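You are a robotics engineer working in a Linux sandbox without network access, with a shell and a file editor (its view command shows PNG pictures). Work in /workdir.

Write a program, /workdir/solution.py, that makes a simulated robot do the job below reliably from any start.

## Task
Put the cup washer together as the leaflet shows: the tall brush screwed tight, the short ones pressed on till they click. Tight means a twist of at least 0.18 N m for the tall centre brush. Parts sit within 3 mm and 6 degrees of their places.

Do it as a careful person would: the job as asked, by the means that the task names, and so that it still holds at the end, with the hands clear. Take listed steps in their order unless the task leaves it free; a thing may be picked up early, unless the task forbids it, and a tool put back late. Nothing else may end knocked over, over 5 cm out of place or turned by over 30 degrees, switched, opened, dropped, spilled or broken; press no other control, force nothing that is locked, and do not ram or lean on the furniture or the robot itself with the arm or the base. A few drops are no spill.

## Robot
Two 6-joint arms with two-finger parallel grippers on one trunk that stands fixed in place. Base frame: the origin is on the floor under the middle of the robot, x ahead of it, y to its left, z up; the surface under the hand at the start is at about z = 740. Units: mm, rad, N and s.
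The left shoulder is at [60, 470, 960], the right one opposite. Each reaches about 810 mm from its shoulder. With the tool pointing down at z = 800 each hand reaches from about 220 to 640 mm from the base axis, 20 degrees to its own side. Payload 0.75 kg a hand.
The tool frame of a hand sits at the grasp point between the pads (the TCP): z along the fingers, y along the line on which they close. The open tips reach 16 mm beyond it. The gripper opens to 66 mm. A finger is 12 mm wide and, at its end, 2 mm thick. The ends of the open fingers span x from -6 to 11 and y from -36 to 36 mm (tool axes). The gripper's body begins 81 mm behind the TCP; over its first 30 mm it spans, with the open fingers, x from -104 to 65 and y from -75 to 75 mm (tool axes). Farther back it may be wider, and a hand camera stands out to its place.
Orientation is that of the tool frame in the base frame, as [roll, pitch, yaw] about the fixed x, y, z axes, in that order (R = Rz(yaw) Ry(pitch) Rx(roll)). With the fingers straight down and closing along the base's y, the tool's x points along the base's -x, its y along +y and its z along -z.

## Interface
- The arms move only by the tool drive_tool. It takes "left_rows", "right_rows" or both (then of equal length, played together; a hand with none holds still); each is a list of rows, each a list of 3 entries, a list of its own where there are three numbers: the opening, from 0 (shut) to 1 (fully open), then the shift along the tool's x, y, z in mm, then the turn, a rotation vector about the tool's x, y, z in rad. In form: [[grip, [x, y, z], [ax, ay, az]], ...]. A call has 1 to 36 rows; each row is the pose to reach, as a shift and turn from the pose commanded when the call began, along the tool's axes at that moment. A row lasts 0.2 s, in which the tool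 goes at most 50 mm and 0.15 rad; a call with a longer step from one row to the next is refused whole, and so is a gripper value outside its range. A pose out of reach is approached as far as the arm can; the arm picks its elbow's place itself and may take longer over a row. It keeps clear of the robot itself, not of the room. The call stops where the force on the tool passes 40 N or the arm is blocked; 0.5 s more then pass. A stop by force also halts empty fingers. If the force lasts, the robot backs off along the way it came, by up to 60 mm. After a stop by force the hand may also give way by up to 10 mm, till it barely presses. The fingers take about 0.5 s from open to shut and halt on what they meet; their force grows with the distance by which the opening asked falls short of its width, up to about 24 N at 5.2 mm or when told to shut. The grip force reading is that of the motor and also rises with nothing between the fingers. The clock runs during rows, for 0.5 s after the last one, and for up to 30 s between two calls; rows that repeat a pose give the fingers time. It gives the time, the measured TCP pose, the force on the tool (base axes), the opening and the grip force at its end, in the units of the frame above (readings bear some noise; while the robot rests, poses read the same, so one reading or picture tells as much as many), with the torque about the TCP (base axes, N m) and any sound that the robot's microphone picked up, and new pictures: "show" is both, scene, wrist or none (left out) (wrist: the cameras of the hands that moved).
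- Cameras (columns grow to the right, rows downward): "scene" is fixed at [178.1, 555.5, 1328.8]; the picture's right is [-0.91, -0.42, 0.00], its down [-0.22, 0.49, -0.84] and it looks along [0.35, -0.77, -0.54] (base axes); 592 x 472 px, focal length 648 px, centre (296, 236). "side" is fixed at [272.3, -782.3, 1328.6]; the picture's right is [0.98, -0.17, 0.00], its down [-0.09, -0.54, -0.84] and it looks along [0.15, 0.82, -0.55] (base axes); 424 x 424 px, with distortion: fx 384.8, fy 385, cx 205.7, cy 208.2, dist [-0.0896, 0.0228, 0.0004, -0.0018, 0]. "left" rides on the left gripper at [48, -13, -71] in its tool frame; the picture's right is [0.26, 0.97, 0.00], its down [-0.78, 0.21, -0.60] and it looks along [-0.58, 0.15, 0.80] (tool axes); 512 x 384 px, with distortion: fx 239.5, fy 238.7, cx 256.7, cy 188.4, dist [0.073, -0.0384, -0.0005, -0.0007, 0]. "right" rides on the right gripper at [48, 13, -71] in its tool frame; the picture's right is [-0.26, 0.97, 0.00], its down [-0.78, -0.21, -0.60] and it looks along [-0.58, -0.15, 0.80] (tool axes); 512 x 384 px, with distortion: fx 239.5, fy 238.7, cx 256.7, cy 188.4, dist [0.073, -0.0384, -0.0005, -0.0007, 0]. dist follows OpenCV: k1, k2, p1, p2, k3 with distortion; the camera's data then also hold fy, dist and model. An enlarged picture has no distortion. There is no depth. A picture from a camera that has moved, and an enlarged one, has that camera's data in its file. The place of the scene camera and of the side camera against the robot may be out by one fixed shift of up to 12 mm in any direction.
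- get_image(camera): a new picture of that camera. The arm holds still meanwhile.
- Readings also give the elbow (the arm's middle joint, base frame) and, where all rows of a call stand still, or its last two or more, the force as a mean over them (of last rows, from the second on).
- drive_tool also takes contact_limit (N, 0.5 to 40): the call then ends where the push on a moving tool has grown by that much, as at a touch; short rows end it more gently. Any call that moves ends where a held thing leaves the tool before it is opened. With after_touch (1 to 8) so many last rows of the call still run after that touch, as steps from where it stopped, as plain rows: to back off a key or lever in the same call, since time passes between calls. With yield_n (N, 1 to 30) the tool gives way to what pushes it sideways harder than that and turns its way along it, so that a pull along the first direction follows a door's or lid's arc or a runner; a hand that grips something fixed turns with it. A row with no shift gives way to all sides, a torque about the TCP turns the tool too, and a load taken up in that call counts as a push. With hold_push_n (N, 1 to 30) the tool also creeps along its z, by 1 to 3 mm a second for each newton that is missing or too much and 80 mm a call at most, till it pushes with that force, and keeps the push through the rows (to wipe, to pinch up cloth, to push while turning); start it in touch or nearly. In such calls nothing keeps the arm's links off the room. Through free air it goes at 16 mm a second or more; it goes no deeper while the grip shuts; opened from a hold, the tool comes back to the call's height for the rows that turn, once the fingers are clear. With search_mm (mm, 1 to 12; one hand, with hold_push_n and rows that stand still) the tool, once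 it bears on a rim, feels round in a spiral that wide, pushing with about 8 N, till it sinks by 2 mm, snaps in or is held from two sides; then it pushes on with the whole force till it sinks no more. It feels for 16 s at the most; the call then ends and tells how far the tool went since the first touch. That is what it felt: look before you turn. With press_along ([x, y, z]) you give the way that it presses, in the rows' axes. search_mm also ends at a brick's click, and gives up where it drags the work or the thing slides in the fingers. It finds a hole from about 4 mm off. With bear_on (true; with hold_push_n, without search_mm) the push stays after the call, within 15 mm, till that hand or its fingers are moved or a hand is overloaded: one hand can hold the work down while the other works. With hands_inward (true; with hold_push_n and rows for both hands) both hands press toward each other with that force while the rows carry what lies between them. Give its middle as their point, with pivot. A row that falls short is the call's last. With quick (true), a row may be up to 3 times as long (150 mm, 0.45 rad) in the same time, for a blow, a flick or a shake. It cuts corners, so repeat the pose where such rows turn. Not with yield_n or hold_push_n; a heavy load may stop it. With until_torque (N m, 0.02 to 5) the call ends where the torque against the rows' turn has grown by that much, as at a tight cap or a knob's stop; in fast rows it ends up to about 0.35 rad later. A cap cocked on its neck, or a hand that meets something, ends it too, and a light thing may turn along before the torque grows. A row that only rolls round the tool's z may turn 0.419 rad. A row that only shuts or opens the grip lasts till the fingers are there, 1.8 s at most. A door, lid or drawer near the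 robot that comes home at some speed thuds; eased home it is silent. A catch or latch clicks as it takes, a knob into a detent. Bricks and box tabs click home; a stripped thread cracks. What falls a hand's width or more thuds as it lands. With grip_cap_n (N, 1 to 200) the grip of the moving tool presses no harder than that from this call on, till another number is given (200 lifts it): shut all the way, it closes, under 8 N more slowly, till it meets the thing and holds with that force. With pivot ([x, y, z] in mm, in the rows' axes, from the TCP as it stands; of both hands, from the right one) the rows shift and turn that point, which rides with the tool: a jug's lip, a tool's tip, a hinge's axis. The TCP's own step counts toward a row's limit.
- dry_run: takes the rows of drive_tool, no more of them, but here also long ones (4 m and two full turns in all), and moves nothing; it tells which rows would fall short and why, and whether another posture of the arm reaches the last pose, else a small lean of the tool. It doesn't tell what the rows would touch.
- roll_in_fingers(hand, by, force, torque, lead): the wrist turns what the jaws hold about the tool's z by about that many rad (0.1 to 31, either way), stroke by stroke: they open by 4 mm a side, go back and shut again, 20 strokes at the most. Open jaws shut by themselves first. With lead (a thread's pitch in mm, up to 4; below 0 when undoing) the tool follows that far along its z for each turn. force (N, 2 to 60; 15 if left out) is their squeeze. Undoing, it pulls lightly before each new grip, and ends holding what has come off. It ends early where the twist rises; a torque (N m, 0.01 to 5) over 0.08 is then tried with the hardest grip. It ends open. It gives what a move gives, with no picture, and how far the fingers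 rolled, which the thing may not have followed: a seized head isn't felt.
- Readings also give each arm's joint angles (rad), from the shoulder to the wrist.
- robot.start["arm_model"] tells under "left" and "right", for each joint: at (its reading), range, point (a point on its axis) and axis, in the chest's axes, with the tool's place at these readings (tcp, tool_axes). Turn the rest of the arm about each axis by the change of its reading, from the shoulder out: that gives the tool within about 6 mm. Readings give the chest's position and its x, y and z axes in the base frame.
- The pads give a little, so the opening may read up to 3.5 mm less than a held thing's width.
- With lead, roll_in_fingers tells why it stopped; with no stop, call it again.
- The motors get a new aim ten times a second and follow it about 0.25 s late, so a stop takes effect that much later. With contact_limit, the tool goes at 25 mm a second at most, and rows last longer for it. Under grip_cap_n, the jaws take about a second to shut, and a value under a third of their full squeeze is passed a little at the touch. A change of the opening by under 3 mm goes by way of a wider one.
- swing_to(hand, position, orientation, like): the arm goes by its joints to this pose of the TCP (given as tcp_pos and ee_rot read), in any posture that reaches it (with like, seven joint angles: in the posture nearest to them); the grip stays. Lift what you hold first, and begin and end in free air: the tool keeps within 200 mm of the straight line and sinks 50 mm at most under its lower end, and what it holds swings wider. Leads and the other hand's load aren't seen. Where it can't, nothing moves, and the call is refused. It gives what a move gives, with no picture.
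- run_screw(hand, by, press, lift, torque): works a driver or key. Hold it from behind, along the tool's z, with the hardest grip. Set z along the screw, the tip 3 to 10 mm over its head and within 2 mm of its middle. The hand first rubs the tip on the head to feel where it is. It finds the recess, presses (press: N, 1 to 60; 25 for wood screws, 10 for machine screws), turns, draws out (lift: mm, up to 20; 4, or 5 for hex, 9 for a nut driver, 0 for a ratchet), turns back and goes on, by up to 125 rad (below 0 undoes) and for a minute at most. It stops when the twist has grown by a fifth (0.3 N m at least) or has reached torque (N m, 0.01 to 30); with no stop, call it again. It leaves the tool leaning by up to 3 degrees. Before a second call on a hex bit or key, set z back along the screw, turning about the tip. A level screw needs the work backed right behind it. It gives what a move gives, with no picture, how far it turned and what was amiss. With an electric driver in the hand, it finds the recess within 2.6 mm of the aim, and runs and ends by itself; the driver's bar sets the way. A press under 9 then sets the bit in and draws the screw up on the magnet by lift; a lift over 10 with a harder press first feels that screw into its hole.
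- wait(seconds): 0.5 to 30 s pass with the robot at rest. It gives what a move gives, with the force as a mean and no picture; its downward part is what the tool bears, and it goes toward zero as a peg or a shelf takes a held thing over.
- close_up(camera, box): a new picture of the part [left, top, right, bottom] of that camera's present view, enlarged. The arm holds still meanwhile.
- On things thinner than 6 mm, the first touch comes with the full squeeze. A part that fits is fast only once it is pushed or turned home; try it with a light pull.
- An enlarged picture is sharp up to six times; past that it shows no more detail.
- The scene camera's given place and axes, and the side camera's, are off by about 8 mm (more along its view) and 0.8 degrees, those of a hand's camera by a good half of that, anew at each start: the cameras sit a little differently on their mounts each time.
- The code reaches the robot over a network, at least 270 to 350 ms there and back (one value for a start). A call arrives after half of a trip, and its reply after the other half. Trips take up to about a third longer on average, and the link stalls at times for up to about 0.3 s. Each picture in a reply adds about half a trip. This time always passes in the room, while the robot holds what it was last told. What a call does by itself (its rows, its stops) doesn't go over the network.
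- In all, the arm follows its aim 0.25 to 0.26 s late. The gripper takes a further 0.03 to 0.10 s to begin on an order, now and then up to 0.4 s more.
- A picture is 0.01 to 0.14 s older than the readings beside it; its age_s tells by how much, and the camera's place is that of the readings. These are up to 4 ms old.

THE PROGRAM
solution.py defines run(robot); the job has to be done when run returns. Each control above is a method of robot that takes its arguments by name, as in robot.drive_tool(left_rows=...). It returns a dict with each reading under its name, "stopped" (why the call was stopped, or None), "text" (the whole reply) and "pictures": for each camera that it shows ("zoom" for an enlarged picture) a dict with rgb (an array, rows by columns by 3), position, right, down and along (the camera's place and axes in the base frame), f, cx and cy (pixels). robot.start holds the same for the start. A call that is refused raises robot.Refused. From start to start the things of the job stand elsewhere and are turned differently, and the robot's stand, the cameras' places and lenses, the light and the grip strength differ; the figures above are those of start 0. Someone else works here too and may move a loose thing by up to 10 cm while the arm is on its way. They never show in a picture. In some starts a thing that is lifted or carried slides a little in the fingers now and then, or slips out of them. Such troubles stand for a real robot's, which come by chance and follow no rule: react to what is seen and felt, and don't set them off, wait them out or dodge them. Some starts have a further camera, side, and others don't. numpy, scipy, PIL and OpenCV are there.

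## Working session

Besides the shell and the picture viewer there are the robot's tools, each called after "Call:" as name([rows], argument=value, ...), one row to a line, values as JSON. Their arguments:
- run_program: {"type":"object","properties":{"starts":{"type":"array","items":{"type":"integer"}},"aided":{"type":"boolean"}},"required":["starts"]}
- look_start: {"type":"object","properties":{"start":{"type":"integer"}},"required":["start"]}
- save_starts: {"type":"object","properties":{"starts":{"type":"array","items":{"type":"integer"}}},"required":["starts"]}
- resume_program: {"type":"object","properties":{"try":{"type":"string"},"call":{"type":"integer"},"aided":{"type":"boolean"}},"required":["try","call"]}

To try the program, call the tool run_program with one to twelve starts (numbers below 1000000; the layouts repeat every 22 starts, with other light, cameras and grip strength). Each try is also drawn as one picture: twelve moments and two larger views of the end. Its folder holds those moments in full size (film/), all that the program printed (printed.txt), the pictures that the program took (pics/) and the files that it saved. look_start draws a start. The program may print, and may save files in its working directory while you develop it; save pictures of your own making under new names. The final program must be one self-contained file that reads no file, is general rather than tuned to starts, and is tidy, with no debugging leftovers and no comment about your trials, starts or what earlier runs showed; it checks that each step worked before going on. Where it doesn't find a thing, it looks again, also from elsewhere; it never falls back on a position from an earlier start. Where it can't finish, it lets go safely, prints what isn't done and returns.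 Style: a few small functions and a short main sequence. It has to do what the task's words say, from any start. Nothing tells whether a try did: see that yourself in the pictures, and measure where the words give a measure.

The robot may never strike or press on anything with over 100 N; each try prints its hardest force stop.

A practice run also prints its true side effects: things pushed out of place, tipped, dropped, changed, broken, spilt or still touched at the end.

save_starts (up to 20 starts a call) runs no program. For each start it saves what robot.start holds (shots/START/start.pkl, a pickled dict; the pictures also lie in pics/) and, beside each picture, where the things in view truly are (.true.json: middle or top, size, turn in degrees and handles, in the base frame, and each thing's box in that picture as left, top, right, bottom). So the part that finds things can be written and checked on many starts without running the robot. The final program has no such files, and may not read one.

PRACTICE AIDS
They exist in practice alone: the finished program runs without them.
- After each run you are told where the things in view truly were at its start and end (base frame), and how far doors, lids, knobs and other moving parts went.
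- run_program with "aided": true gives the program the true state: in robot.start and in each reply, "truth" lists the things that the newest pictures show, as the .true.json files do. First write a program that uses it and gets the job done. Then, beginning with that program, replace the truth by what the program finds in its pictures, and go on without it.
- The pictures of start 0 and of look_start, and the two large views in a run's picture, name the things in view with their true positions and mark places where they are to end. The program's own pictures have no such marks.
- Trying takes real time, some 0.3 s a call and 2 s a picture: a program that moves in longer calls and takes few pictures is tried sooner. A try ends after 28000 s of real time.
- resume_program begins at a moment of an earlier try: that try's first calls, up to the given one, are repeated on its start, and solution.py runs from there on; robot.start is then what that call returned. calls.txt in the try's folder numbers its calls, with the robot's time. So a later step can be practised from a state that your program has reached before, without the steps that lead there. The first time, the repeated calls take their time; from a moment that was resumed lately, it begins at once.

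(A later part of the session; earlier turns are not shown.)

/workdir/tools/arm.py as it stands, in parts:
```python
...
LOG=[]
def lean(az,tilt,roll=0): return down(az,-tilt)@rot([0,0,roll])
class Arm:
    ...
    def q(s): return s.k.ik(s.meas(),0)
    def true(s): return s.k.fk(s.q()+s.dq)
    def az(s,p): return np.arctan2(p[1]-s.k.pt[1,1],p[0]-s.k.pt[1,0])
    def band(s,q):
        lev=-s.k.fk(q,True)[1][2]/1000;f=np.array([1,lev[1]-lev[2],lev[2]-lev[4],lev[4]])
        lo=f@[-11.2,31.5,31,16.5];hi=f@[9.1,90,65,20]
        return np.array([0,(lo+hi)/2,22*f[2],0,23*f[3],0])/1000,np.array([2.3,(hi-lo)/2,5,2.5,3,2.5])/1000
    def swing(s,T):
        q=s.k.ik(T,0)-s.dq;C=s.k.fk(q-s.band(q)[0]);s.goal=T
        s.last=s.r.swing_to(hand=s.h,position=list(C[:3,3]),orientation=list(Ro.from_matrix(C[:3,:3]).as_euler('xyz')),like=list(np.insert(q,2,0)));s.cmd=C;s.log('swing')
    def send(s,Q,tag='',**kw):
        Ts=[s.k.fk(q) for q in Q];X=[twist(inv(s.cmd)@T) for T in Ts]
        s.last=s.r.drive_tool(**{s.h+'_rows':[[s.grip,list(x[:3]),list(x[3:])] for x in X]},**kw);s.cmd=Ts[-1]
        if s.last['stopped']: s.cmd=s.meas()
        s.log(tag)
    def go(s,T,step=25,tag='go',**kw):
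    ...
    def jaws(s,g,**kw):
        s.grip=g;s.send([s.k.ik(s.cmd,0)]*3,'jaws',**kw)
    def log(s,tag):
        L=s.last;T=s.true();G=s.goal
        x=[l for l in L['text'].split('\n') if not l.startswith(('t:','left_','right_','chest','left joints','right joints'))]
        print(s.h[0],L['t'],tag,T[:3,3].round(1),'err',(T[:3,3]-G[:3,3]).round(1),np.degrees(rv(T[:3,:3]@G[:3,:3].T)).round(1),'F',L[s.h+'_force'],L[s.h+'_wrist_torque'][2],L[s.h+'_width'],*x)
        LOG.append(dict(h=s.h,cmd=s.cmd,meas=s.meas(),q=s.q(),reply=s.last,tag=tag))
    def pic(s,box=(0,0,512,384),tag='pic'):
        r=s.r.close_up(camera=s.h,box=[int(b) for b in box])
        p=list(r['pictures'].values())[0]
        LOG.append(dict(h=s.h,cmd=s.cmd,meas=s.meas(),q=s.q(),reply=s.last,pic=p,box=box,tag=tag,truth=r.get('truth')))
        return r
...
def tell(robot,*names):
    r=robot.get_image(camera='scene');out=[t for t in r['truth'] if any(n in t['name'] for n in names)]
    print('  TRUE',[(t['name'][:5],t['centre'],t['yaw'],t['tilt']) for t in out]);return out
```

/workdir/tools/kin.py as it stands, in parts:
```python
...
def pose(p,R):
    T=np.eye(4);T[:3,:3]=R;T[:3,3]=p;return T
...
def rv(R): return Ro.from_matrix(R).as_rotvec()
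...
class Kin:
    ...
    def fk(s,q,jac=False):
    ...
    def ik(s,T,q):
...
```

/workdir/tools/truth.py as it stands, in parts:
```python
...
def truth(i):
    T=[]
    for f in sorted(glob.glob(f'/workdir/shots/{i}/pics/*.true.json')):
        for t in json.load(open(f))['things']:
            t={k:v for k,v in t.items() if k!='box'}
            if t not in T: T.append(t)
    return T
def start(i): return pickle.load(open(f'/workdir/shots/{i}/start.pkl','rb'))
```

```bash
cd /workdir && cat tools/kin.py tools/arm.py solution.py tools/truth.py
```

```text
import numpy as np
from scipy.spatial.transform import Rotation as Ro
np.set_printoptions(precision=2,suppress=True,linewidth=200)
IDX=[0,1,3,4,5,6]
def pose(p,R):
    T=np.eye(4);T[:3,:3]=R;T[:3,3]=p;return T
def rot(v): return Ro.from_rotvec(v).as_matrix()
def rv(R): return Ro.from_matrix(R).as_rotvec()
def down(yaw=0,pitch=0,roll=0):
    return Ro.from_euler('z',yaw).as_matrix()@Ro.from_euler('yx',[pitch,roll]).as_matrix()@np.diag([-1.,1,-1])
class Kin:
    def __init__(s,start,h):
        m=start['arm_model'][h];c=np.array(start['chest position'])
        s.at=np.array(m['at'])[IDX];s.pt=np.array(m['point'])[IDX]+c;a=np.array(m['axis'])[IDX];s.ax=a/np.linalg.norm(a,axis=1)[:,None]
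        s.rng=np.array(m['range'])[IDX]
        s.T0=pose(np.array(m['tcp'])+c,Ro.from_matrix(np.array(m['tool_axes']).T).as_matrix())
    def fk(s,q,jac=False):
        T=np.eye(4);A=[];P=[]
        for a,p,d in zip(s.ax,s.pt,q-s.at):
            A.append(T[:3,:3]@a);P.append(T[:3,:3]@p+T[:3,3])
            R=rot(a*d);T=T@pose(p-R@p,R)
        T=T@s.T0
        if not jac: return T
        A=np.array(A);P=np.array(P);s.A=A;s.P=P
        return T,np.vstack([np.cross(A,T[:3,3]-P).T,A.T])
    def ik(s,T,q):
        q=np.array(q,float)
        for i in range(60):
            M,J=s.fk(q,True)
            e=np.r_[T[:3,3]-M[:3,3],rv(T[:3,:3]@M[:3,:3].T)]
            W=np.array([1,1,1,300,300,300.])
            if np.abs(e*W).max()<1e-3: return q
            J=J*W[:,None];d=np.linalg.solve(J.T@J+4*np.eye(6),J.T@(e*W))
            q+=d*min(1,0.3/np.abs(d).max())
        return None
def _ik(s,T,q):
    sg=s.ax[0,2];w=T[:3,3]-199.7*T[:3,2]-s.pt[1]
    q1=np.arctan2(w[1],w[0]);r=np.hypot(w[0],w[1]);d=np.linalg.norm(w);a=np.hypot(59.5,300);b=300;off=np.arctan2(59.5,300)
    c=(d*d-a*a-b*b)/(2*a*b)
    if abs(c)>1: return None
    e=np.arccos(c);q2=np.arctan2(r,w[2])-np.arctan2(b*np.sin(e),a+b*c)-off;q3=e+off
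    M=(rot([0,0,q1])@rot([0,q2+q3,0])).T@T[:3,:3]
    x=Ro.from_matrix(M).as_euler('ZYZ')
    return np.array([sg*q1,q2,q3,sg*x[0],x[1],sg*x[2]])
Kin.ik=_ik
import pickle
from kin import *
from vis import twist,nudge,inv
LOG=[]
def lean(az,tilt,roll=0): return down(az,-tilt)@rot([0,0,roll])
class Arm:
    def __init__(s,robot,h,dq=None,model=None):
        s.r=robot;s.h=h;s.last=robot.start;s.grip=1.;s.k=Kin(model or robot.start,h);s.dq=np.zeros(6) if dq is None else np.radians(dq)
        s.sync();s.goal=s.true()
    def sync(s):
        q=s.q();s.cmd=s.k.fk(q-s.band(q)[0])
    def meas(s): return pose(s.last[s.h+'_tcp_pos'],Ro.from_euler('xyz',s.last[s.h+'_ee_rot']).as_matrix())
    def q(s): return s.k.ik(s.meas(),0)
    def true(s): return s.k.fk(s.q()+s.dq)
    def az(s,p): return np.arctan2(p[1]-s.k.pt[1,1],p[0]-s.k.pt[1,0])
    def band(s,q):
        lev=-s.k.fk(q,True)[1][2]/1000;f=np.array([1,lev[1]-lev[2],lev[2]-lev[4],lev[4]])
        lo=f@[-11.2,31.5,31,16.5];hi=f@[9.1,90,65,20]
        return np.array([0,(lo+hi)/2,22*f[2],0,23*f[3],0])/1000,np.array([2.3,(hi-lo)/2,5,2.5,3,2.5])/1000
    def swing(s,T):
        q=s.k.ik(T,0)-s.dq;C=s.k.fk(q-s.band(q)[0]);s.goal=T
        s.last=s.r.swing_to(hand=s.h,position=list(C[:3,3]),orientation=list(Ro.from_matrix(C[:3,:3]).as_euler('xyz')),like=list(np.insert(q,2,0)));s.cmd=C;s.log('swing')
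    def send(s,Q,tag='',**kw):
        Ts=[s.k.fk(q) for q in Q];X=[twist(inv(s.cmd)@T) for T in Ts]
        s.last=s.r.drive_tool(**{s.h+'_rows':[[s.grip,list(x[:3]),list(x[3:])] for x in X]},**kw);s.cmd=Ts[-1]
        if s.last['stopped']: s.cmd=s.meas()
        s.log(tag)
    def go(s,T,step=25,tag='go',**kw):
        A=s.true();d=T[:3,3]-A[:3,3];w=rv(T[:3,:3]@A[:3,:3].T);s.goal=T
        n=int(max(np.linalg.norm(d)/step,np.linalg.norm(w)/0.09))+1
        if n>33:
            s.go(pose(A[:3,3]+d/2,rot(w/2)@A[:3,:3]),step);return s.go(T,step,tag,**kw)
        Q=np.array([s.k.ik(pose(A[:3,3]+d*k/n,rot(w*k/n)@A[:3,:3]),0)-s.dq for k in range(n+1)]);C=[]
        for a,b in zip(Q,Q[1:]):
            mid,half=s.band(b);lead=half*np.clip((b-a)*n/.001,-1,1)
            if not C: C.append(a-mid+lead)
            C.append(b-mid+lead)
        s.send(C+[C[-1],b-mid],tag,**kw)
    def settle(s,T,**kw):
        s.go(T,**kw)
        for i in range(3):
            if np.linalg.norm(s.true()[:3,3]-T[:3,3])<1: break
            s.cmd=s.k.fk(s.k.ik(s.cmd,0)+.7*(s.q()-(s.k.ik(T,0)-s.dq)));s.go(T,tag='fix')
    def jaws(s,g,**kw):
        s.grip=g;s.send([s.k.ik(s.cmd,0)]*3,'jaws',**kw)
    def log(s,tag):
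        L=s.last;T=s.true();G=s.goal
        x=[l for l in L['text'].split('\n') if not l.startswith(('t:','left_','right_','chest','left joints','right joints'))]
        print(s.h[0],L['t'],tag,T[:3,3].round(1),'err',(T[:3,3]-G[:3,3]).round(1),np.degrees(rv(T[:3,:3]@G[:3,:3].T)).round(1),'F',L[s.h+'_force'],L[s.h+'_wrist_torque'][2],L[s.h+'_width'],*x)
        LOG.append(dict(h=s.h,cmd=s.cmd,meas=s.meas(),q=s.q(),reply=s.last,tag=tag))
    def pic(s,box=(0,0,512,384),tag='pic'):
        r=s.r.close_up(camera=s.h,box=[int(b) for b in box])
        p=list(r['pictures'].values())[0]
        LOG.append(dict(h=s.h,cmd=s.cmd,meas=s.meas(),q=s.q(),reply=s.last,pic=p,box=box,tag=tag,truth=r.get('truth')))
        return r
def zoom(robot,cam,P,mm=250,start=None):
    p=(start or robot.start)['pictures'][cam];d=np.array(P)-p['position'];z=d@p['along'];u=p['cx']+p['f']*(d@p['right'])/z;v=p['cy']+p['f']*(d@p['down'])/z;h=mm/2*p['f']/z
    H,W=p['rgb'].shape[:2]
    return robot.close_up(camera=cam,box=[int(max(0,u-h)),int(max(0,v-h)),int(min(W,u+h)),int(min(H,v+h))])
def tell(robot,*names):
    r=robot.get_image(camera='scene');out=[t for t in r['truth'] if any(n in t['name'] for n in names)]
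    print('  TRUE',[(t['name'][:5],t['centre'],t['yaw'],t['tilt']) for t in out]);return out
import sys
sys.path.insert(0,'/workdir/tools')
from arm import *
import truth
Z=np.array([0,0,1.])
def d(a): return np.array([np.cos(a),np.sin(a),0])
def run(robot):
    sys.stdout=open('out.txt','w',buffering=1)
    S=truth.start(12)
    L=Arm(robot,'left',[-.21,.83,-.3,0,.67,-1.65],S);R=Arm(robot,'right',[1.43,1.5,-1.65,-4.82,1.7,-2.17],S)
    F=np.array([376,34,740.])
    R.go(pose([280,-210,860],lean(1.15,.4)));R.jaws(1);R.pic()
    L.jaws(.75)
    p=np.array([460,160,892.]);O=lean(L.az(p),0)
    L.swing(pose(p+80*Z,O));L.go(pose(p+30*Z,O));L.pic();L.go(pose(p,O),step=6);L.jaws(0);L.pic();L.go(pose(p+45*Z,O),step=5);tell(robot,'tall');L.pic()
    p=F+(144+33)*Z;O=lean(L.az(p),0,-2.)
    L.go(pose(p+20*Z,O));L.go(pose(p+6*Z,O));t=tell(robot,'tall')[0];R.pic();R.pic([200,110,370,240])
    p[:2]+=F[:2]-t['centre'][:2];L.go(pose(p+4*Z,O));tell(robot,'tall')
    for z in (0,-3,-6,-9,-12):
        L.go(pose(p+z*Z,O),step=2);tell(robot,'tall')
        if L.true()[2,3]-L.goal[2,3]>3: break
    R.pic([200,110,370,240])
    for stroke in range(5):
        for roll in np.arange(-1,2.1,1):
            T=pose([*p[:2],L.true()[2,3]-3],lean(L.az(p),0,roll));L.go(T)
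            print('   lag',round(1000*(L.k.ik(L.cmd,0)-L.q())[5]),end='');tell(robot,'tall','foot')
            if abs(L.last['left_wrist_torque'][2])>.25: break
        R.pic([200,110,370,240])
        if abs(L.last['left_wrist_torque'][2])>.25: break
        L.jaws(.6);L.go(pose([*p[:2],L.true()[2,3]],O));L.jaws(0)
    L.jaws(.7);L.go(pose(p+50*Z,L.true()[:3,:3]));tell(robot,'tall','foot')
    pickle.dump((robot.start,LOG),open('log.pkl','wb'))
import json,glob,pickle
def truth(i):
    T=[]
    for f in sorted(glob.glob(f'/workdir/shots/{i}/pics/*.true.json')):
        for t in json.load(open(f))['things']:
            t={k:v for k,v in t.items() if k!='box'}
            if t not in T: T.append(t)
    return T
def start(i): return pickle.load(open(f'/workdir/shots/{i}/start.pkl','rb'))
```

```bash
cd /workdir && cat tools/vis.py; cat tools/mont.py; cat tmp/cal2.py
```

```text
import cv2, numpy as np
from scipy import ndimage
from kin import pose, rot, rv
TABLE=740.
NONE,BLUE,METAL,DARK,FUZZ,HOLE=range(6)
inv=np.linalg.inv
def apply(T,P): return P@T[:3,:3].T+T[:3,3]
def unit(v): return v/np.linalg.norm(v,axis=-1,keepdims=True)
DIM=dict(pitch=54.,footR=85.,footB=4.,footH=16.,footC=2.,pinR=5.,pinH=37.,pinC=2.,studR=3.8,studH=33.,panR=80.,panW=4.,panH=18.,panF=4.,holeR=6.,
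         eyeR=11.5,eyeI=7.5,ringH=12.,bandO=56.8,bandI=50.8,tipR=6.5,tipC=2.7,shortH=116.,colR=10.,colT=96.,colB=92.,sockR=11.,sockH=24.,
         capR=13.7,capB=125.,tallH=147.,tsockR=12.,capC=1.5)
def shapes(D=DIM):
    g=type('D',(),D)
    C=[(g.pitch,0),(0,g.pitch),(-g.pitch,0),(0,-g.pitch)]
    # x, y, inner r, outer r, bottom, top, chamfer, stuff
    S=dict(
     foot=[(0,0,0,g.footR,g.footB,g.footH,g.footC,METAL),(0,0,0,g.studR,g.footH,g.studH,.8,METAL)]+[(x,y,0,g.pinR,g.footH,g.pinH,g.pinC,METAL) for x,y in C],
     pan=[(0,0,g.panR-g.panW,g.panR,0,g.panH,0,BLUE),(0,0,0,g.panR-g.panW,0,g.panF,0,BLUE)]+[(x,y,0,g.holeR,0,g.panF,0,HOLE) for x,y in C+[(0,0)]],
     ring=[(0,0,g.bandI,g.bandO,0,g.ringH,0,BLUE)]+[(x,y,g.eyeI,g.eyeR,0,g.ringH,0,BLUE) for x,y in C]+[(x,y,0,g.eyeI,0,g.ringH,0,HOLE) for x,y in C],
     short=[(0,0,0,g.tipR,g.colT,g.shortH,g.tipC,DARK),(0,0,0,g.colR,g.colB,g.colT,0,DARK),(0,0,0,19.5,24,88,0,FUZZ),(0,0,0,g.sockR,0,g.sockH,0,DARK)],
     tall=[(0,0,0,g.capR,g.capB,g.tallH,g.capC,BLUE),(0,0,0,26,18,120,0,FUZZ),(0,0,0,g.tsockR,0,20,0,BLUE)])
    return {k:np.array(v,float) for k,v in S.items()}
SHAPES=shapes()
class Body:
    def __init__(s,T,kind=None,sigma=None):
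        s.T=np.array(T,float);s.kind=kind;s.sigma=sigma
def flat(x,y,z,yaw=0): return pose([x,y,z],rot([0,0,yaw]))
def camera_pose(p):
    u,_,v=np.linalg.svd(np.array([p['right'],p['down'],p['along']]).T)
    return pose(p['position'],u@v)
class View:
    def __init__(s,p,eye=None):
        s.eye=eye or Body(camera_pose(p));s.f=p['f'];s.c=np.array([p['cx'],p['cy']])-.5;rgb=np.asarray(p['rgb'],np.float32)
        s.valid=np.ones(rgb.shape[:2],np.float32)
        if 'dist' in p:
            K=np.array([[s.f,0,s.c[0]],[0,p['fy'],s.c[1]],[0,0,1]]);N=K.copy();N[1,1]=s.f
            rgb=cv2.undistort(rgb,K,np.array(p['dist'],float),None,N);s.valid=cv2.undistort(s.valid,K,np.array(p['dist'],float),None,N)
        s.raw=rgb;s.rgb=cv2.GaussianBlur(rgb,(0,0),.8)
    def pixels(s,P): return P[...,:2]/np.maximum(P[...,2:],1)*s.f+s.c
    def project(s,P): return s.pixels(apply(inv(s.eye.T),P))
    def rays(s,uv):
        d=(uv-s.c)/s.f
        return np.concatenate([d,np.ones_like(d[...,:1])],-1)@s.eye.T[:3,:3].T
    def on_plane(s,uv,z):
        d=s.rays(uv);o=s.eye.T[:3,3]
        return o+d*((z-o[2])/d[...,2:])
def sample(img,uv):
    uv=uv.astype(np.float32);m=uv.reshape(uv.shape[0],-1,2)
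    return cv2.remap(img,m,None,cv2.INTER_LINEAR).reshape(uv.shape[:-1]+img.shape[2:])
def colours(rgb):
    l=np.log(rgb+3);u=l[...,2]-l[...,0];v=l[...,1]-(l[...,0]+l[...,2])/2
    blue=np.clip((u-v-.15)/.25,0,1);green=np.clip((v-.06)/.09,0,1)*(1-blue)
    return blue,green,l.mean(-1)
def span(o,d,r):
    a=(d[...,:2]**2).sum(-1)+1e-12;b=(o*d[...,:2]).sum(-1);q=b*b-a*((o*o).sum(-1)-r*r)
    w=np.sqrt(np.where(q>0,q,np.nan))
    return (-b-w)/a,(-b+w)/a
def cast(origin,rays,bodies):
    depth=np.full(len(rays),np.inf);stuff=np.zeros(len(rays),int)
    for b in bodies:
        S=SHAPES[b.kind];o=apply(inv(b.T),origin);d=(rays@b.T[:3,:3])[:,None]
        z=(S[:,4:6].T[:,None]-o[2])/(d[...,2]+1e-12);o=o[:2]-S[:,:2]
        t0,t1=span(o,d,S[:,3]);t0=np.maximum(t0,z.min(0));t1=np.minimum(t1,z.max(0))
        i0,i1=span(o,d,S[:,2]);t=np.where((i0<t0)&(t0<i1),i1,t0)
        for k in np.flatnonzero(S[:,7]==HOLE):
            t=np.where((t0[:,[k]]-1e-6<t)&(t<t1[:,[k]]),t1[:,[k]],t)
        t=np.where((t<t1-1e-6)&(t>0),t,np.inf)
        k=t.argmin(1);t=t.min(1);m=t<depth;depth[m]=t[m];stuff[m]=S[k[m],7]
    return depth,stuff
def outline(body,view,gap=5):
    o=apply(inv(body.T),view.eye.T[:3,3]);P=[];D=[];I=[]
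    for k,(x,y,ri,ro,z0,z1,ch,stuff) in enumerate(SHAPES[body.kind]):
        if stuff==FUZZ: continue
        step=max(gap*np.linalg.norm(o-[x,y,z1])/view.f,ro/40)
        step=min(step,ro/3)
        rings=[(ro,z0),(ro,z1-ch)]+[(ro-ch,z1)]*int(ch>0)+[(ri,z0),(ri,z1)]*int(ri>0)
        for j,(r,z) in enumerate(rings):
            a=np.arange(0,2*np.pi,step/r);c,s=np.cos(a),np.sin(a)
            P.append(np.c_[x+r*c,y+r*s,z+0*a]);D.append(np.c_[-s,c,0*a]);I.append(np.c_[0*a+k,0*a+j,a,0*a])
        dist=np.hypot(o[0]-x,o[1]-y)
        if dist>ro and stuff!=HOLE:
            for a in np.arctan2(o[1]-y,o[0]-x)+np.array([1,-1])*np.arccos(ro/dist):
                z=np.arange(z0,z1-ch,step*np.hypot(dist,o[2]-z1)/dist)
                P.append(np.c_[0*z+x+ro*np.cos(a),0*z+y+ro*np.sin(a),z]);D.append(np.c_[0*z,0*z,0*z+1]);I.append(np.c_[0*z+k,0*z-1,0*z+a,(z-z0)/(z1-ch-z0)])
    return np.vstack(P),np.vstack(D),np.vstack(I)
def match(view,body,bodies,reach,inner):
    P,D,I=outline(body,view);M=inv(view.eye.T)@body.T;Q=apply(M,P);uv=view.pixels(Q)
    t=unit(view.pixels(apply(M,P+.01*D))-uv+1e-12);h,w=view.valid.shape
    ok=(Q[:,2]>20)&(uv>4).all(1)&(uv<[w-5,h-5]).all(1)
    P,Q,uv,t,I=P[ok],Q[ok],uv[ok],t[ok],I[ok];n=t[:,::-1]*[1,-1];o=view.eye.T[:3,3]
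    e=(.05*view.f/Q[:,2])[:,None]
    da,a=cast(o,view.rays(uv-e*n),bodies);db,b=cast(o,view.rays(uv+e*n),bodies)
    flip=db<da;n[flip]*=-1;a,b=np.where(flip,b,a),np.where(flip,a,b)
    ok=(np.abs(np.minimum(da,db)-Q[:,2])<4)&(a!=FUZZ)&((a!=b)|inner)
    P,uv,t,n,a,b,I=P[ok],uv[ok],t[ok],n[ok],a[ok],b[ok],I[ok]
    if not len(P): return None
    k=np.arange(-int(reach)-4,int(reach)+5);line=uv[:,None]+k[:,None]*n[:,None]
    c=sum(sample(view.rgb,line+j*t[:,None]) for j in(-1.5,0,1.5))/3;valid=sample(view.valid,line)>.99
    blue,green,light=colours(c);grey=1-blue-green;lit=np.clip((light-3.5)/.3,0,1)
    like=np.stack([np.maximum(green,grey*lit),blue,grey*lit,grey*np.clip((4.9-light)/.3,0,1),grey])
    r=np.arange(len(P));fore=like[a,r];back=np.where(((b==NONE)&(a==METAL))[:,None],green,like[b,r])
    same=(a==b)[:,None]
    fits=np.where(same,fore[:,:-6]*back[:,6:],np.clip(fore[:,:-6]-fore[:,6:],0,1)*back[:,6:])*valid[:,:-6]*valid[:,6:]
    g=np.linalg.norm(c[:,2:]-c[:,:-2],axis=2);lo,mid,hi=g[:,1:-3],g[:,2:-2],g[:,3:-1]
    score=fits*(mid>=lo)*(mid>hi)*(mid>4)*(fits>.3)*np.sqrt(mid)*np.exp(-.5*(k[3:-3]/reach)**2)
    j=score.argmax(1);ok=score[r,j]>0;lo,mid,hi=lo[r,j],mid[r,j],hi[r,j]
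    off=k[3:-3][j]+.5*(hi-lo)/np.maximum(2*mid-lo-hi,1e-6)
    return dict(view=view,body=body,P=P[ok],uv=(uv+off[:,None]*n)[ok],n=n[ok],I=I[ok],same=same[ok,0],asked=len(P),miss=uv[~ok])
def residual(m,jac=True):
    v,b=m['view'],m['body'];M=inv(v.eye.T)@b.T;Q=apply(M,m['P']);n=m['n']
    r=((v.pixels(Q)-m['uv'])*n).sum(1)
    g=np.c_[n,-(n*Q[:,:2]).sum(1)/Q[:,2]]*(v.f/Q[:,2:]);h=g@M[:3,:3]
    return r,-np.c_[g,np.cross(Q,g)],np.c_[h,np.cross(m['P'],h)]
def twist(T): return np.r_[T[:3,3],rv(T[:3,:3])]
def nudge(x): return pose(x[:3],rot(x[3:]))
def fit(views,bodies,free,reaches=(20,10,5,3,2),hidden=()):
    """free: {body: sigma6}"""
    names=list(free);prior={b:b.T.copy() for b in names};W=np.concatenate([1/np.maximum(free[b],1e-7)**2 for b in names])
    for reach in reaches:
        ms=[m for v in views for b in bodies for m in [match(v,b,list(bodies)+list(hidden),reach,reach<=3)] if m and len(m['P'])]
        for it in range(5):
            H=np.diag(W);g=W*np.concatenate([twist(inv(prior[b])@b.T) for b in names]);c=max(.4,reach/(2+it))
            for m in ms:
                r,Jc,Jb=residual(m);J=np.zeros((len(r),len(W)))
                for b,Jx in((m['view'].eye,Jc),(m['body'],Jb)):
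                    if b in free: i=6*names.index(b);J[:,i:i+6]=Jx
                w=1/(1+(r/c)**2)**2/(4*c*c);H+=J.T@(J*w[:,None]);g+=J.T@(w*r);m['r']=r
            x=-np.linalg.solve(H,g)
            for i,b in enumerate(names): b.T=b.T@nudge(x[6*i:6*i+6])
    return ms,H
def draw(view,ms,z=2):
    im=cv2.resize(view.raw[...,::-1].clip(0,255).astype(np.uint8),None,fx=z,fy=z,interpolation=cv2.INTER_CUBIC)
    for m in ms:
        if m['view'] is not view: continue
        uv=view.project(apply(m['body'].T,m['P']))
        for p,q,r in zip(uv,m['uv'],m['r']):
            cv2.circle(im,tuple(np.int32((p+.5)*z)),1,(0,255,0) if abs(r)<.7 else (0,0,255),-1)
        for p in m['miss']: cv2.circle(im,tuple(np.int32((p+.5)*z)),1,(0,255,255),-1)
    return im
NAMES={'cup washer foot':'foot','splash pan':'pan','tie ring':'ring','tall centre brush':'tall','short side brush':'short'}
def true_bodies(truth):
    return [Body(flat(*t['centre'][:2],t['foot_top_z'][0],np.radians(t['yaw']+(45 if 0 else 0))),NAMES[t['name']]) for t in truth if t['name'] in NAMES and not t['tilt']]
def load_pic(f):
    import json
    p=json.load(open(f.replace('.png','.json')));p['rgb']=cv2.imread(f)[...,::-1];return p
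import cv2,sys,numpy as np
def mont(files,out,cols=3,h=None,label=True):
    ims=[cv2.imread(f) if isinstance(f,str) else f for f in files]
    if h: ims=[cv2.resize(i,(int(i.shape[1]*h/i.shape[0]),h),interpolation=cv2.INTER_AREA if h<i.shape[0] else cv2.INTER_CUBIC) for i in ims]
    H=max(i.shape[0] for i in ims);W=max(i.shape[1] for i in ims)
    rows=(len(ims)+cols-1)//cols
    M=np.zeros((rows*H,cols*W,3),np.uint8)
    for k,i in enumerate(ims):
        y,x=k//cols*H,k%cols*W
        M[y:y+i.shape[0],x:x+i.shape[1]]=i
        if label and isinstance(files[k],str):
            t='/'.join(files[k].split('/')[-3:]).replace('/pics','')
            cv2.putText(M,t,(x+3,y+12),0,0.4,(0,255,255),1)
    cv2.imwrite(out,M)
if __name__=='__main__':
    out=sys.argv[1];cols=int(sys.argv[2]);h=int(sys.argv[3])
    mont(sys.argv[4:],out,cols,h or None)
import sys;sys.path.insert(0,'tools')
from vis import *;from kin import *
import pickle
from scipy.optimize import least_squares
OUT=pickle.load(open('tmp/cal1.pkl','rb'))
for (st,h),(k,rows) in OUT.items():
    rows=[r for r in rows if r['n']>.3*r['tot'] and r['n']>120]
    E=np.array([np.r_[r['T'][:3,3]-r['T0'][:3,3],np.degrees(rv(r['T'][:3,:3]@r['T0'][:3,:3].T))] for r in rows]);print(st,h,len(rows),'raw',E.mean(0),E.std(0))
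    def pred(x,r):
        q=r['qr'];dq=x[:6].copy()
        a=q[1];b=q[1]+q[2]
        T,J=k.fk(q,True);lever=-J[2]/1000
        dq[[1,2,4]]+=x[12:15]*lever[[1,2,4]];dq[3]+=x[15]*lever[3]
        return k.fk(q+dq)@inv(T)@r['T0']@nudge(x[6:12])
    sig=np.array([.05]*6+[5]*3+[.01]*3+[.1]*4)
    def f(x): return np.concatenate([twist(inv(r['T'])@pred(x*sig,r))/[1,1,1,.004,.004,.004] for r in rows]+[x])
    r=least_squares(f,np.zeros(16),loss='soft_l1');x=r.x*sig
    print('  dq',np.degrees(x[:6]),'mount',x[6:9],np.degrees(x[9:12]),'flex',np.degrees(x[12:]))
    E=np.array([np.r_[r['T'][:3,3]-pred(x,r)[:3,3],np.degrees(rv(r['T'][:3,:3]@pred(x,r)[:3,:3].T))] for r in rows]);print('  res',E.std(0),np.median(np.abs(E),0)*1.48)
```

```bash
cd /workdir && cat runs/010_start12/out.txt | cut -c1-260; tail -15 runs/010_start12/calls.txt | cut -c1-200
```

```text
r 99.6 go [ 281.  -208.3  859.9] err [ 1.   1.7 -0.1] [ 0.3 -0.1 -0.2] F [1.1, 0.4, -2.7] -0.1 65.9
r 101.1 jaws [ 281.  -208.3  860. ] err [ 1.   1.7 -0. ] [ 0.3 -0.1 -0.2] F [1.3, 1.1, -2.8] -0.08 65.9
l 103.1 jaws [ 300.4  399.9 1060.7] err [-0.1 -0.   0.1] [ 0. -0.  0.] F [2.4, -2.2, 1.3] 0.04 50.0
l 105.1 swing [458.9 162.4 980. ] err [-1.1  2.4  8. ] [-0.4 -0.5  0.6] F [-15.4, 12.1, -5.9] 0.02 50.0
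l 107.2 go [461.3 160.3 924. ] err [1.3 0.3 2. ] [-0.2 -0.3  0.2] F [0.5, 0.0, -0.5] -0.03 50.0
l 110.5 go [460.9 159.4 892.9] err [ 0.9 -0.6  0.9] [-0.2 -0.3  0.1] F [0.2, -0.9, -1.4] 0.0 50.0
l 112.0 jaws [460.9 159.5 893. ] err [ 0.9 -0.5  1. ] [-0.2 -0.3  0.1] F [-0.7, 0.0, -0.8] -0.02 26.2
l 115.8 go [459.4 160.5 935.8] err [-0.6  0.5 -1.2] [0.1 0.  0.2] F [-1.6, 1.1, -1.8] -0.02 26.2
  TRUE [('tall ', [458.0, 162.0, 865.0], 90.0, 0)]
l 122.3 go [375.3  34.5 936.3] err [-0.7  0.5 -0.7] [ 0.4  0.1 -0.1] F [0.4, -1.7, -1.6] 0.0 26.2
l 123.9 go [376.   33.3 922.7] err [-0.  -0.7 -0.3] [0.1 0.  0.2] F [6.1, -9.8, 1.5] 0.01 26.2
  TRUE [('tall ', [376.0, 32.0, 851.0], -172.0, 1)]
l 127.0 go [376.7  35.3 920.2] err [ 0.7 -0.7 -0.8] [ 0.  -0.1  0.3] F [9.0, -12.9, 2.1] 0.04 26.2
  TRUE [('tall ', [377.0, 34.0, 848.0], -172.0, 1)]
l 129.4 go [376.4  35.6 917.8] err [ 0.4 -0.4  0.8] [ 0.  -0.1  0.3] F [1.1, -2.5, -0.1] 0.0 26.2
  TRUE [('tall ', [376.0, 34.0, 846.0], -172.0, 1)]
l 131.8 go [376.4  35.5 917.7] err [ 0.4 -0.5  3.7] [ 0.  -0.1  0.3] F [8.3, -10.3, 5.5] 0.01 26.2
  TRUE [('tall ', [376.0, 34.0, 846.0], -172.0, 1)]
l 136.6 go [375.8  35.7 914. ] err [-0.2 -0.3 -0.7] [-0.2 -0.1  0.3] F [-3.6, 4.2, -3.6] 0.01 26.2
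   lag -3  TRUE [('cup w', [376.0, 34.0, 759.0], -91.0, 0), ('tall ', [375.0, 36.0, 842.0], 131.0, 1)]
l 140.9 go [375.2  32.7 909.3] err [-0.8 -3.3 -1.7] [-0.5 -0.1  0. ] F [9.4, -15.4, 0.3] 0.07 26.2
   lag -1  TRUE [('cup w', [375.0, 34.0, 759.0], -91.0, 0), ('tall ', [375.0, 34.0, 837.0], 74.0, 0)]
l 145.2 go [373.5  32.3 909.3] err [-2.5 -3.7  3. ] [-1.  0.  0.] F [3.3, -5.3, -0.4] 0.04 26.2
   lag -2  TRUE [('cup w', [375.0, 34.0, 759.0], -91.0, 0), ('tall ', [375.0, 34.0, 837.0], 17.0, 0)]
l 149.6 go [372.8  33.3 909. ] err [-3.2 -2.7  2.7] [-0.5  0.3  0.1] F [1.0, -5.5, 2.6] 0.0 26.2
   lag -4  TRUE [('cup w', [375.0, 34.0, 759.0], -91.0, 0), ('tall ', [375.0, 34.0, 837.0], -41.0, 0)]
l 152.0 jaws [374.3  34.4 909. ] err [-1.7 -1.6  2.7] [-0.4 -0.1  0.1] F [-1.2, 1.1, -0.3] 0.05 40.2
l 155.7 go [375.7  35.9 907.4] err [-0.3 -0.1 -1.6] [ 0.1 -0.2 68.6] F [-1.3, 3.5, 1.8] 0.04 40.2 left hand out of reach, approached as far as the arm can: row 14 (row 14: joint 6 at its end (1 is at the shoulder); short by 1.0 mm and 0.052 rad)
l 157.1 jaws [373.4  34.2 907.2] err [-2.6 -1.8 -1.8] [ 0.  -0.  68.4] F [-4.8, 5.1, 1.3] 0.01 26.3
85 131.8 s drive_tool
86 132.1 s get_image
87 132.6 s close_up
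88 136.6 s drive_tool
89 136.9 s get_image
90 140.9 s drive_tool
91 141.2 s get_image
92 145.2 s drive_tool
93 145.5 s get_image
94 149.6 s drive_tool
95 149.9 s get_image
96 150.4 s close_up
97 152.0 s drive_tool
98 155.7 s drive_tool
99 157.1 s drive_tool
```

View /workdir/start0/pics/000_scene.png

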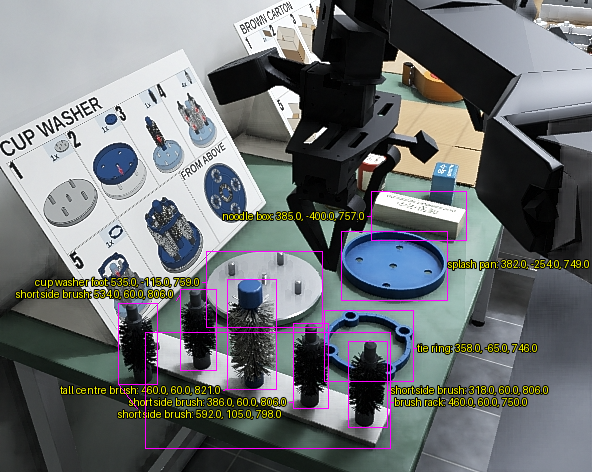

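```bash
cd /workdir && cat > solution.py <<'E'
import sys
sys.path.insert(0,'/workdir/tools')
from arm import *
import truth
Z=np.array([0,0,1.])
def run(robot):
    sys.stdout=open('out.txt','w',buffering=1)
    S=truth.start(12)
    L=Arm(robot,'left',[-.21,.83,-.3,0,.67,-1.65],S);R=Arm(robot,'right',[1.43,1.5,-1.65,-4.82,1.7,-2.17],S)
    print(tell(robot,'tall'))
    for k in range(8):
        L.last=robot.roll_in_fingers(hand='left',by=3.14,force=20,torque=0.22,lead=1.5);L.log('roll');print(L.q());tell(robot,'tall','foot')
    R.pic([200,110,400,260])
    pickle.dump((robot.start,LOG),open('log.pkl','wb'))
E
```

```text
(no output)
```

Call:
resume_program(try="010_start12", call=97, aided=true)

```text
start 12: the program ran to its end; ended at 381 s after 18 calls; force stops 0; side effects: washer tall is still touched; picture: runs/011_start12/film.png
truly, at the start (base frame, mm): cup washer foot middle [535.0, -15.0, 759.0], turned -90.0 degrees; splash pan middle [368.0, -139.0, 749.0], turned -81.0 degrees; tie ring middle [358.0, 35.0, 746.0], turned -45.0 degrees; tall centre brush middle [460.0, 160.0, 821.0], turned 90.0 degrees; short side brush middle [318.0, 160.0, 806.0], turned 90.0 degrees; short side brush middle [386.0, 160.0, 806.0], turned 90.0 degrees; short side brush middle [534.0, 160.0, 806.0], turned 90.0 degrees; short side brush middle [602.0, 160.0, 806.0], turned 90.0 degrees; noodle box middle [385.0, -300.0, 757.0], turned -2.0 degrees; brush rack middle [460.0, 160.0, 750.0], turned -90.0 degrees; mustard tub middle [535.0, -300.0, 760.0], turned -90.0 degrees; broth pack middle [365.0, -395.0, 772.0], turned -84.0 degrees; kimchi jar middle [500.0, -390.0, 770.0], turned -90.0 degrees; cup washer leaflet middle [741.0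, -25.0, 873.0], turned -91.0 degrees
truly, at the end (base frame, mm): cup washer foot middle [375.0, 34.0, 759.0], turned -91.0 degrees; splash pan middle [375.0, 34.0, 765.0], turned -91.0 degrees; tie ring middle [528.0, -189.0, 746.0], turned -45.0 degrees; tall centre brush middle [375.0, 34.0, 837.0], turned -53.0 degrees; short side brush middle [318.0, 160.0, 806.0], turned 90.0 degrees; short side brush middle [386.0, 160.0, 806.0], turned 90.0 degrees; short side brush middle [534.0, 160.0, 806.0], turned 90.0 degrees; short side brush middle [602.0, 160.0, 806.0], turned 90.0 degrees; noodle box middle [385.0, -300.0, 757.0], turned -2.0 degrees; brush rack middle [460.0, 160.0, 750.0], turned -90.0 degrees; broth pack middle [365.0, -395.0, 772.0], turned -84.0 degrees; mustard tub middle [535.0, -300.0, 760.0], turned -90.0 degrees; kimchi jar middle [500.0, -390.0, 770.0], turned -90.0 degrees; brown carton left bottom flap middle [360.0, -540.0, 748.0], turned to 0.0 degrees (shut 90.0, open 0.0); cup washer leaflet middle [741.0, -25.0, 873.0], turned -91.0 degrees; brown carton left wall middle [450.0, -540.0, 748.0], turned to 2.0 degrees (shut 90.0, open 0.0)
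truly, parts that move: brown carton left bottom flap turns from 90 (shut) to 0 (open) degrees: 0 at the start, 0 to 0 on the way, 0 at the end; brown carton left wall turns from 90 (shut) to 0 (open) degrees: 2 at the start, 2 to 2 on the way, 2 at the end; brown carton front bottom flap turns from 90 (shut) to 0 (open) degrees: 0 at the start, 0 to 0 on the way, 0 at the end
```

```bash
cd /workdir && cut -c1-600 runs/011*/out.txt
```

```text
  TRUE [('tall ', [375.0, 34.0, 837.0], -41.0, 0)]
[{'name': 'tall centre brush', 'centre': [375.0, 34.0, 837.0], 'size': [53.0, 52.0, 147.0], 'yaw': -41.0, 'tilt': 0, 'foot_top_z': [763.0, 910.0]}]
l 178.1 roll [372.3  34.9 906.6] err [-2.2  0.5 -2.3] [  1.5  -0.7 -63.4] F [8.1, -8.6, 1.9] 0.01 26.6 fingers rolled: 0.75 strokes: 4 stopped: the arm has no room for the strokes
[ 0.96  0.69  1.03 -0.02  1.41 -3.06]
  TRUE [('cup w', [375.0, 34.0, 759.0], -91.0, 0), ('tall ', [375.0, 34.0, 837.0], -81.0, 0)]
l 204.9 roll [371.4  36.1 902.9] err [-3.1  1.7 -6.1] [  2.1  -1.  -63.8] F [7.5, -7.1, 5.9] 0.07 26.5 fingers rolled: 0.052 strokes: 3 stopped: the arm has no room for the strokes
[ 0.96  0.68  1.05 -0.03  1.39 -3.06]
  TRUE [('cup w', [375.0, 34.0, 759.0], -91.0, 0), ('tall ', [375.0, 34.0, 837.0], -83.0, 0)]
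l 230.2 roll [370.4  36.5 898.7] err [ -4.1   2.2 -10.3] [  3.1  -1.4 -64.2] F [0.3, 1.0, -0.9] 0.0 26.6 fingers rolled: 0.052 strokes: 3 stopped: the arm has no room for the strokes
[ 0.97  0.68  1.07 -0.05  1.37 -3.06]
  TRUE [('cup w', [375.0, 34.0, 759.0], -91.0, 0), ('tall ', [375.0, 34.0, 837.0], -83.0, 0)]
l 262.9 roll [369.   38.2 898.5] err [ -5.5   3.8 -10.4] [  4.4  -1.7 -65. ] F [10.0, -6.6, 3.2] 0.05 26.7 fingers rolled: 0.052 strokes: 3 stopped: the arm has no room for the strokes
[ 0.98  0.67  1.08 -0.07  1.37 -3.06]
  TRUE [('cup w', [375.0, 34.0, 759.0], -91.0, 0), ('tall ', [375.0, 34.0, 837.0], -75.0, 0)]
l 298.3 roll [363.2  38.3 898.6] err [-11.3   4.  -10.4] [  4.4  -1.2 -65.5] F [-1.7, 5.0, 0.1] 0.06 36.8 fingers rolled: 0.052 strokes: 3 stopped: the arm has no room for the strokes
[ 0.99  0.67  1.09 -0.07  1.37 -3.06]
  TRUE [('cup w', [375.0, 34.0, 759.0], -91.0, 0), ('tall ', [375.0, 34.0, 837.0], -67.0, 0)]
l 325.5 roll [366.3  41.4 899.5] err [-8.2  7.1 -9.4] [  5.4  -1.7 -65.5] F [8.1, -8.1, 3.8] -0.01 26.7 fingers rolled: 0.052 strokes: 3 stopped: the arm has no room for the strokes
[ 0.99  0.66  1.1  -0.09  1.37 -3.06]
  TRUE [('cup w', [375.0, 34.0, 759.0], -91.0, 0), ('tall ', [375.0, 34.0, 837.0], -60.0, 0)]
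l 356.1 roll [366.2  41.6 900.9] err [-8.3  7.3 -8. ] [  5.8  -2.2 -65.8] F [2.7, -2.1, 1.0] 0.05 26.6 fingers rolled: 0.052 strokes: 3 stopped: the arm has no room for the strokes
[ 0.99  0.66  1.1  -0.1   1.37 -3.05]
  TRUE [('cup w', [375.0, 34.0, 759.0], -91.0, 0), ('tall ', [375.0, 34.0, 837.0], -53.0, 0)]
l 379.9 roll [364.1  41.4 900.7] err [-10.4   7.   -8.2] [  5.7  -2.6 -57.2] F [8.4, -12.5, 3.1] 0.14 26.2 fingers rolled: 0.052 strokes: 3 stopped: the arm has no room for the strokes
[ 0.99  0.65  1.11 -0.1   1.36 -2.9 ]
  TRUE [('cup w', [375.0, 34.0, 759.0], -91.0, 0), ('tall ', [375.0, 34.0, 837.0], -53.0, 0)]
```

```bash
cd /workdir && python - <<'E'
s=open('tools/arm.py').read()
a=s.index("    def go(s,T");b=s.index("    def settle")
s=s[:a]+'''    def go(s,T,step=25,tag='go',turn=.09,**kw):
        A=s.true();q0=s.q()+s.dq;q1=s.k.ik(T,0);d=T[:3,3]-A[:3,3];s.goal=T
        Rs=[s.k.fk(q0+(q1-q0)*k/8)[:3,:3] for k in range(9)];w=sum(np.linalg.norm(rv(a.T@b)) for a,b in zip(Rs,Rs[1:]))
        n=int(max(np.linalg.norm(d)/step,w/turn))+1
        Q=np.array([s.k.ik(pose(A[:3,3]+d*k/n,s.k.fk(q0+(q1-q0)*k/n)[:3,:3]),0)-s.dq for k in range(n+1)]);C=[]
        for a,b in zip(Q,Q[1:]):
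            mid,half=s.band(b);lead=half*np.clip((b-a)*n/.001,-1,1)
            if not C: C.append(a-mid+lead)
            C.append(b-mid+lead)
        C+=[C[-1],b-mid]
        for part in np.array_split(C,(len(C)+27)//28):
            s.send(part,tag,**kw)
            if s.last['stopped']: break
'''+s[b:]
open('tools/arm.py','w').write(s)
E
cat > solution.py <<'E'
import sys
sys.path.insert(0,'/workdir/tools')
from arm import *
import truth
Z=np.array([0,0,1.])
def run(robot):
    sys.stdout=open('out.txt','w',buffering=1)
    S=truth.start(12)
    L=Arm(robot,'left',[-.21,.83,-.3,0,.67,-1.65],S);R=Arm(robot,'right',[1.43,1.5,-1.65,-4.82,1.7,-2.17],S)
    p=np.array([375,34,907.]);az=L.az(p);L.grip=.7
    L.last=robot.drive_tool(left_rows=[[.7,[0,0,-20*k],[0,0,0]] for k in (0,0,1,2,3,4)])
    L.swing(pose(p+70*Z,lean(az,0,-2.1)));L.go(pose(p+30*Z,lean(az,0,-2.1)));L.go(pose(p,lean(az,0,-2.1)),step=6)
    for stroke in range(7):
        L.jaws(0)
        for roll in np.linspace(-2.1,2.1,7)[1:]:
            T=pose([*p[:2],L.true()[2,3]-3],lean(az,0,roll));L.go(T)
            lag=round(1000*(L.k.ik(L.cmd,0)-L.q())[5]);print('   lag',lag,end=' ')
            if abs(lag)>25: break
        print(tell(robot,'tall','foot')[-1]['foot_top_z'])
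        if abs(lag)>25: break
        L.jaws(.65);L.go(pose(p,lean(az,0,-2.1)))
    R.pic([200,110,400,260])
    pickle.dump((robot.start,LOG),open('log.pkl','wb'))
E
```

```text
(no output)
```

Call:
resume_program(try="010_start12", call=97, aided=true)

```text
start 12: the program ran to its end; ended at 285 s after 46 calls; force stops 0; side effects: washer tall is still touched; picture: runs/012_start12/film.png
truly, at the start (base frame, mm): cup washer foot middle [535.0, -15.0, 759.0], turned -90.0 degrees; splash pan middle [368.0, -139.0, 749.0], turned -81.0 degrees; tie ring middle [358.0, 35.0, 746.0], turned -45.0 degrees; tall centre brush middle [460.0, 160.0, 821.0], turned 90.0 degrees; short side brush middle [318.0, 160.0, 806.0], turned 90.0 degrees; short side brush middle [386.0, 160.0, 806.0], turned 90.0 degrees; short side brush middle [534.0, 160.0, 806.0], turned 90.0 degrees; short side brush middle [602.0, 160.0, 806.0], turned 90.0 degrees; noodle box middle [385.0, -300.0, 757.0], turned -2.0 degrees; brush rack middle [460.0, 160.0, 750.0], turned -90.0 degrees; mustard tub middle [535.0, -300.0, 760.0], turned -90.0 degrees; broth pack middle [365.0, -395.0, 772.0], turned -84.0 degrees; kimchi jar middle [500.0, -390.0, 770.0], turned -90.0 degrees; cup washer leaflet middle [741.0, -25.0, 873.0], turned -91.0 degrees
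truly, at the end (base frame, mm): cup washer foot middle [375.0, 34.0, 759.0], turned -91.0 degrees; splash pan middle [376.0, 34.0, 765.0], turned -91.0 degrees; tie ring middle [528.0, -189.0, 746.0], turned -45.0 degrees; tall centre brush middle [375.0, 34.0, 833.0], turned 91.0 degrees; short side brush middle [318.0, 160.0, 806.0], turned 90.0 degrees; short side brush middle [386.0, 160.0, 806.0], turned 90.0 degrees; short side brush middle [534.0, 160.0, 806.0], turned 90.0 degrees; short side brush middle [602.0, 160.0, 806.0], turned 90.0 degrees; noodle box middle [385.0, -300.0, 757.0], turned -2.0 degrees; broth pack middle [365.0, -395.0, 772.0], turned -84.0 degrees; brush rack middle [460.0, 160.0, 750.0], turned -90.0 degrees; mustard tub middle [535.0, -300.0, 760.0], turned -90.0 degrees; kimchi jar middle [500.0, -390.0, 770.0], turned -90.0 degrees; brown carton left bottom flap middle [360.0, -540.0, 748.0], turned to 0.0 degrees (shut 90.0, open 0.0); cup washer leaflet middle [741.0, -25.0, 873.0], turned -91.0 degrees; brown carton left wall middle [450.0, -540.0, 748.0], turned to 2.0 degrees (shut 90.0, open 0.0)
truly, parts that move: brown carton left bottom flap turns from 90 (shut) to 0 (open) degrees: 0 at the start, 0 to 0 on the way, 0 at the end; brown carton left wall turns from 90 (shut) to 0 (open) degrees: 2 at the start, 2 to 2 on the way, 2 at the end; brown carton front bottom flap turns from 90 (shut) to 0 (open) degrees: 0 at the start, 0 to 0 on the way, 0 at the end
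```

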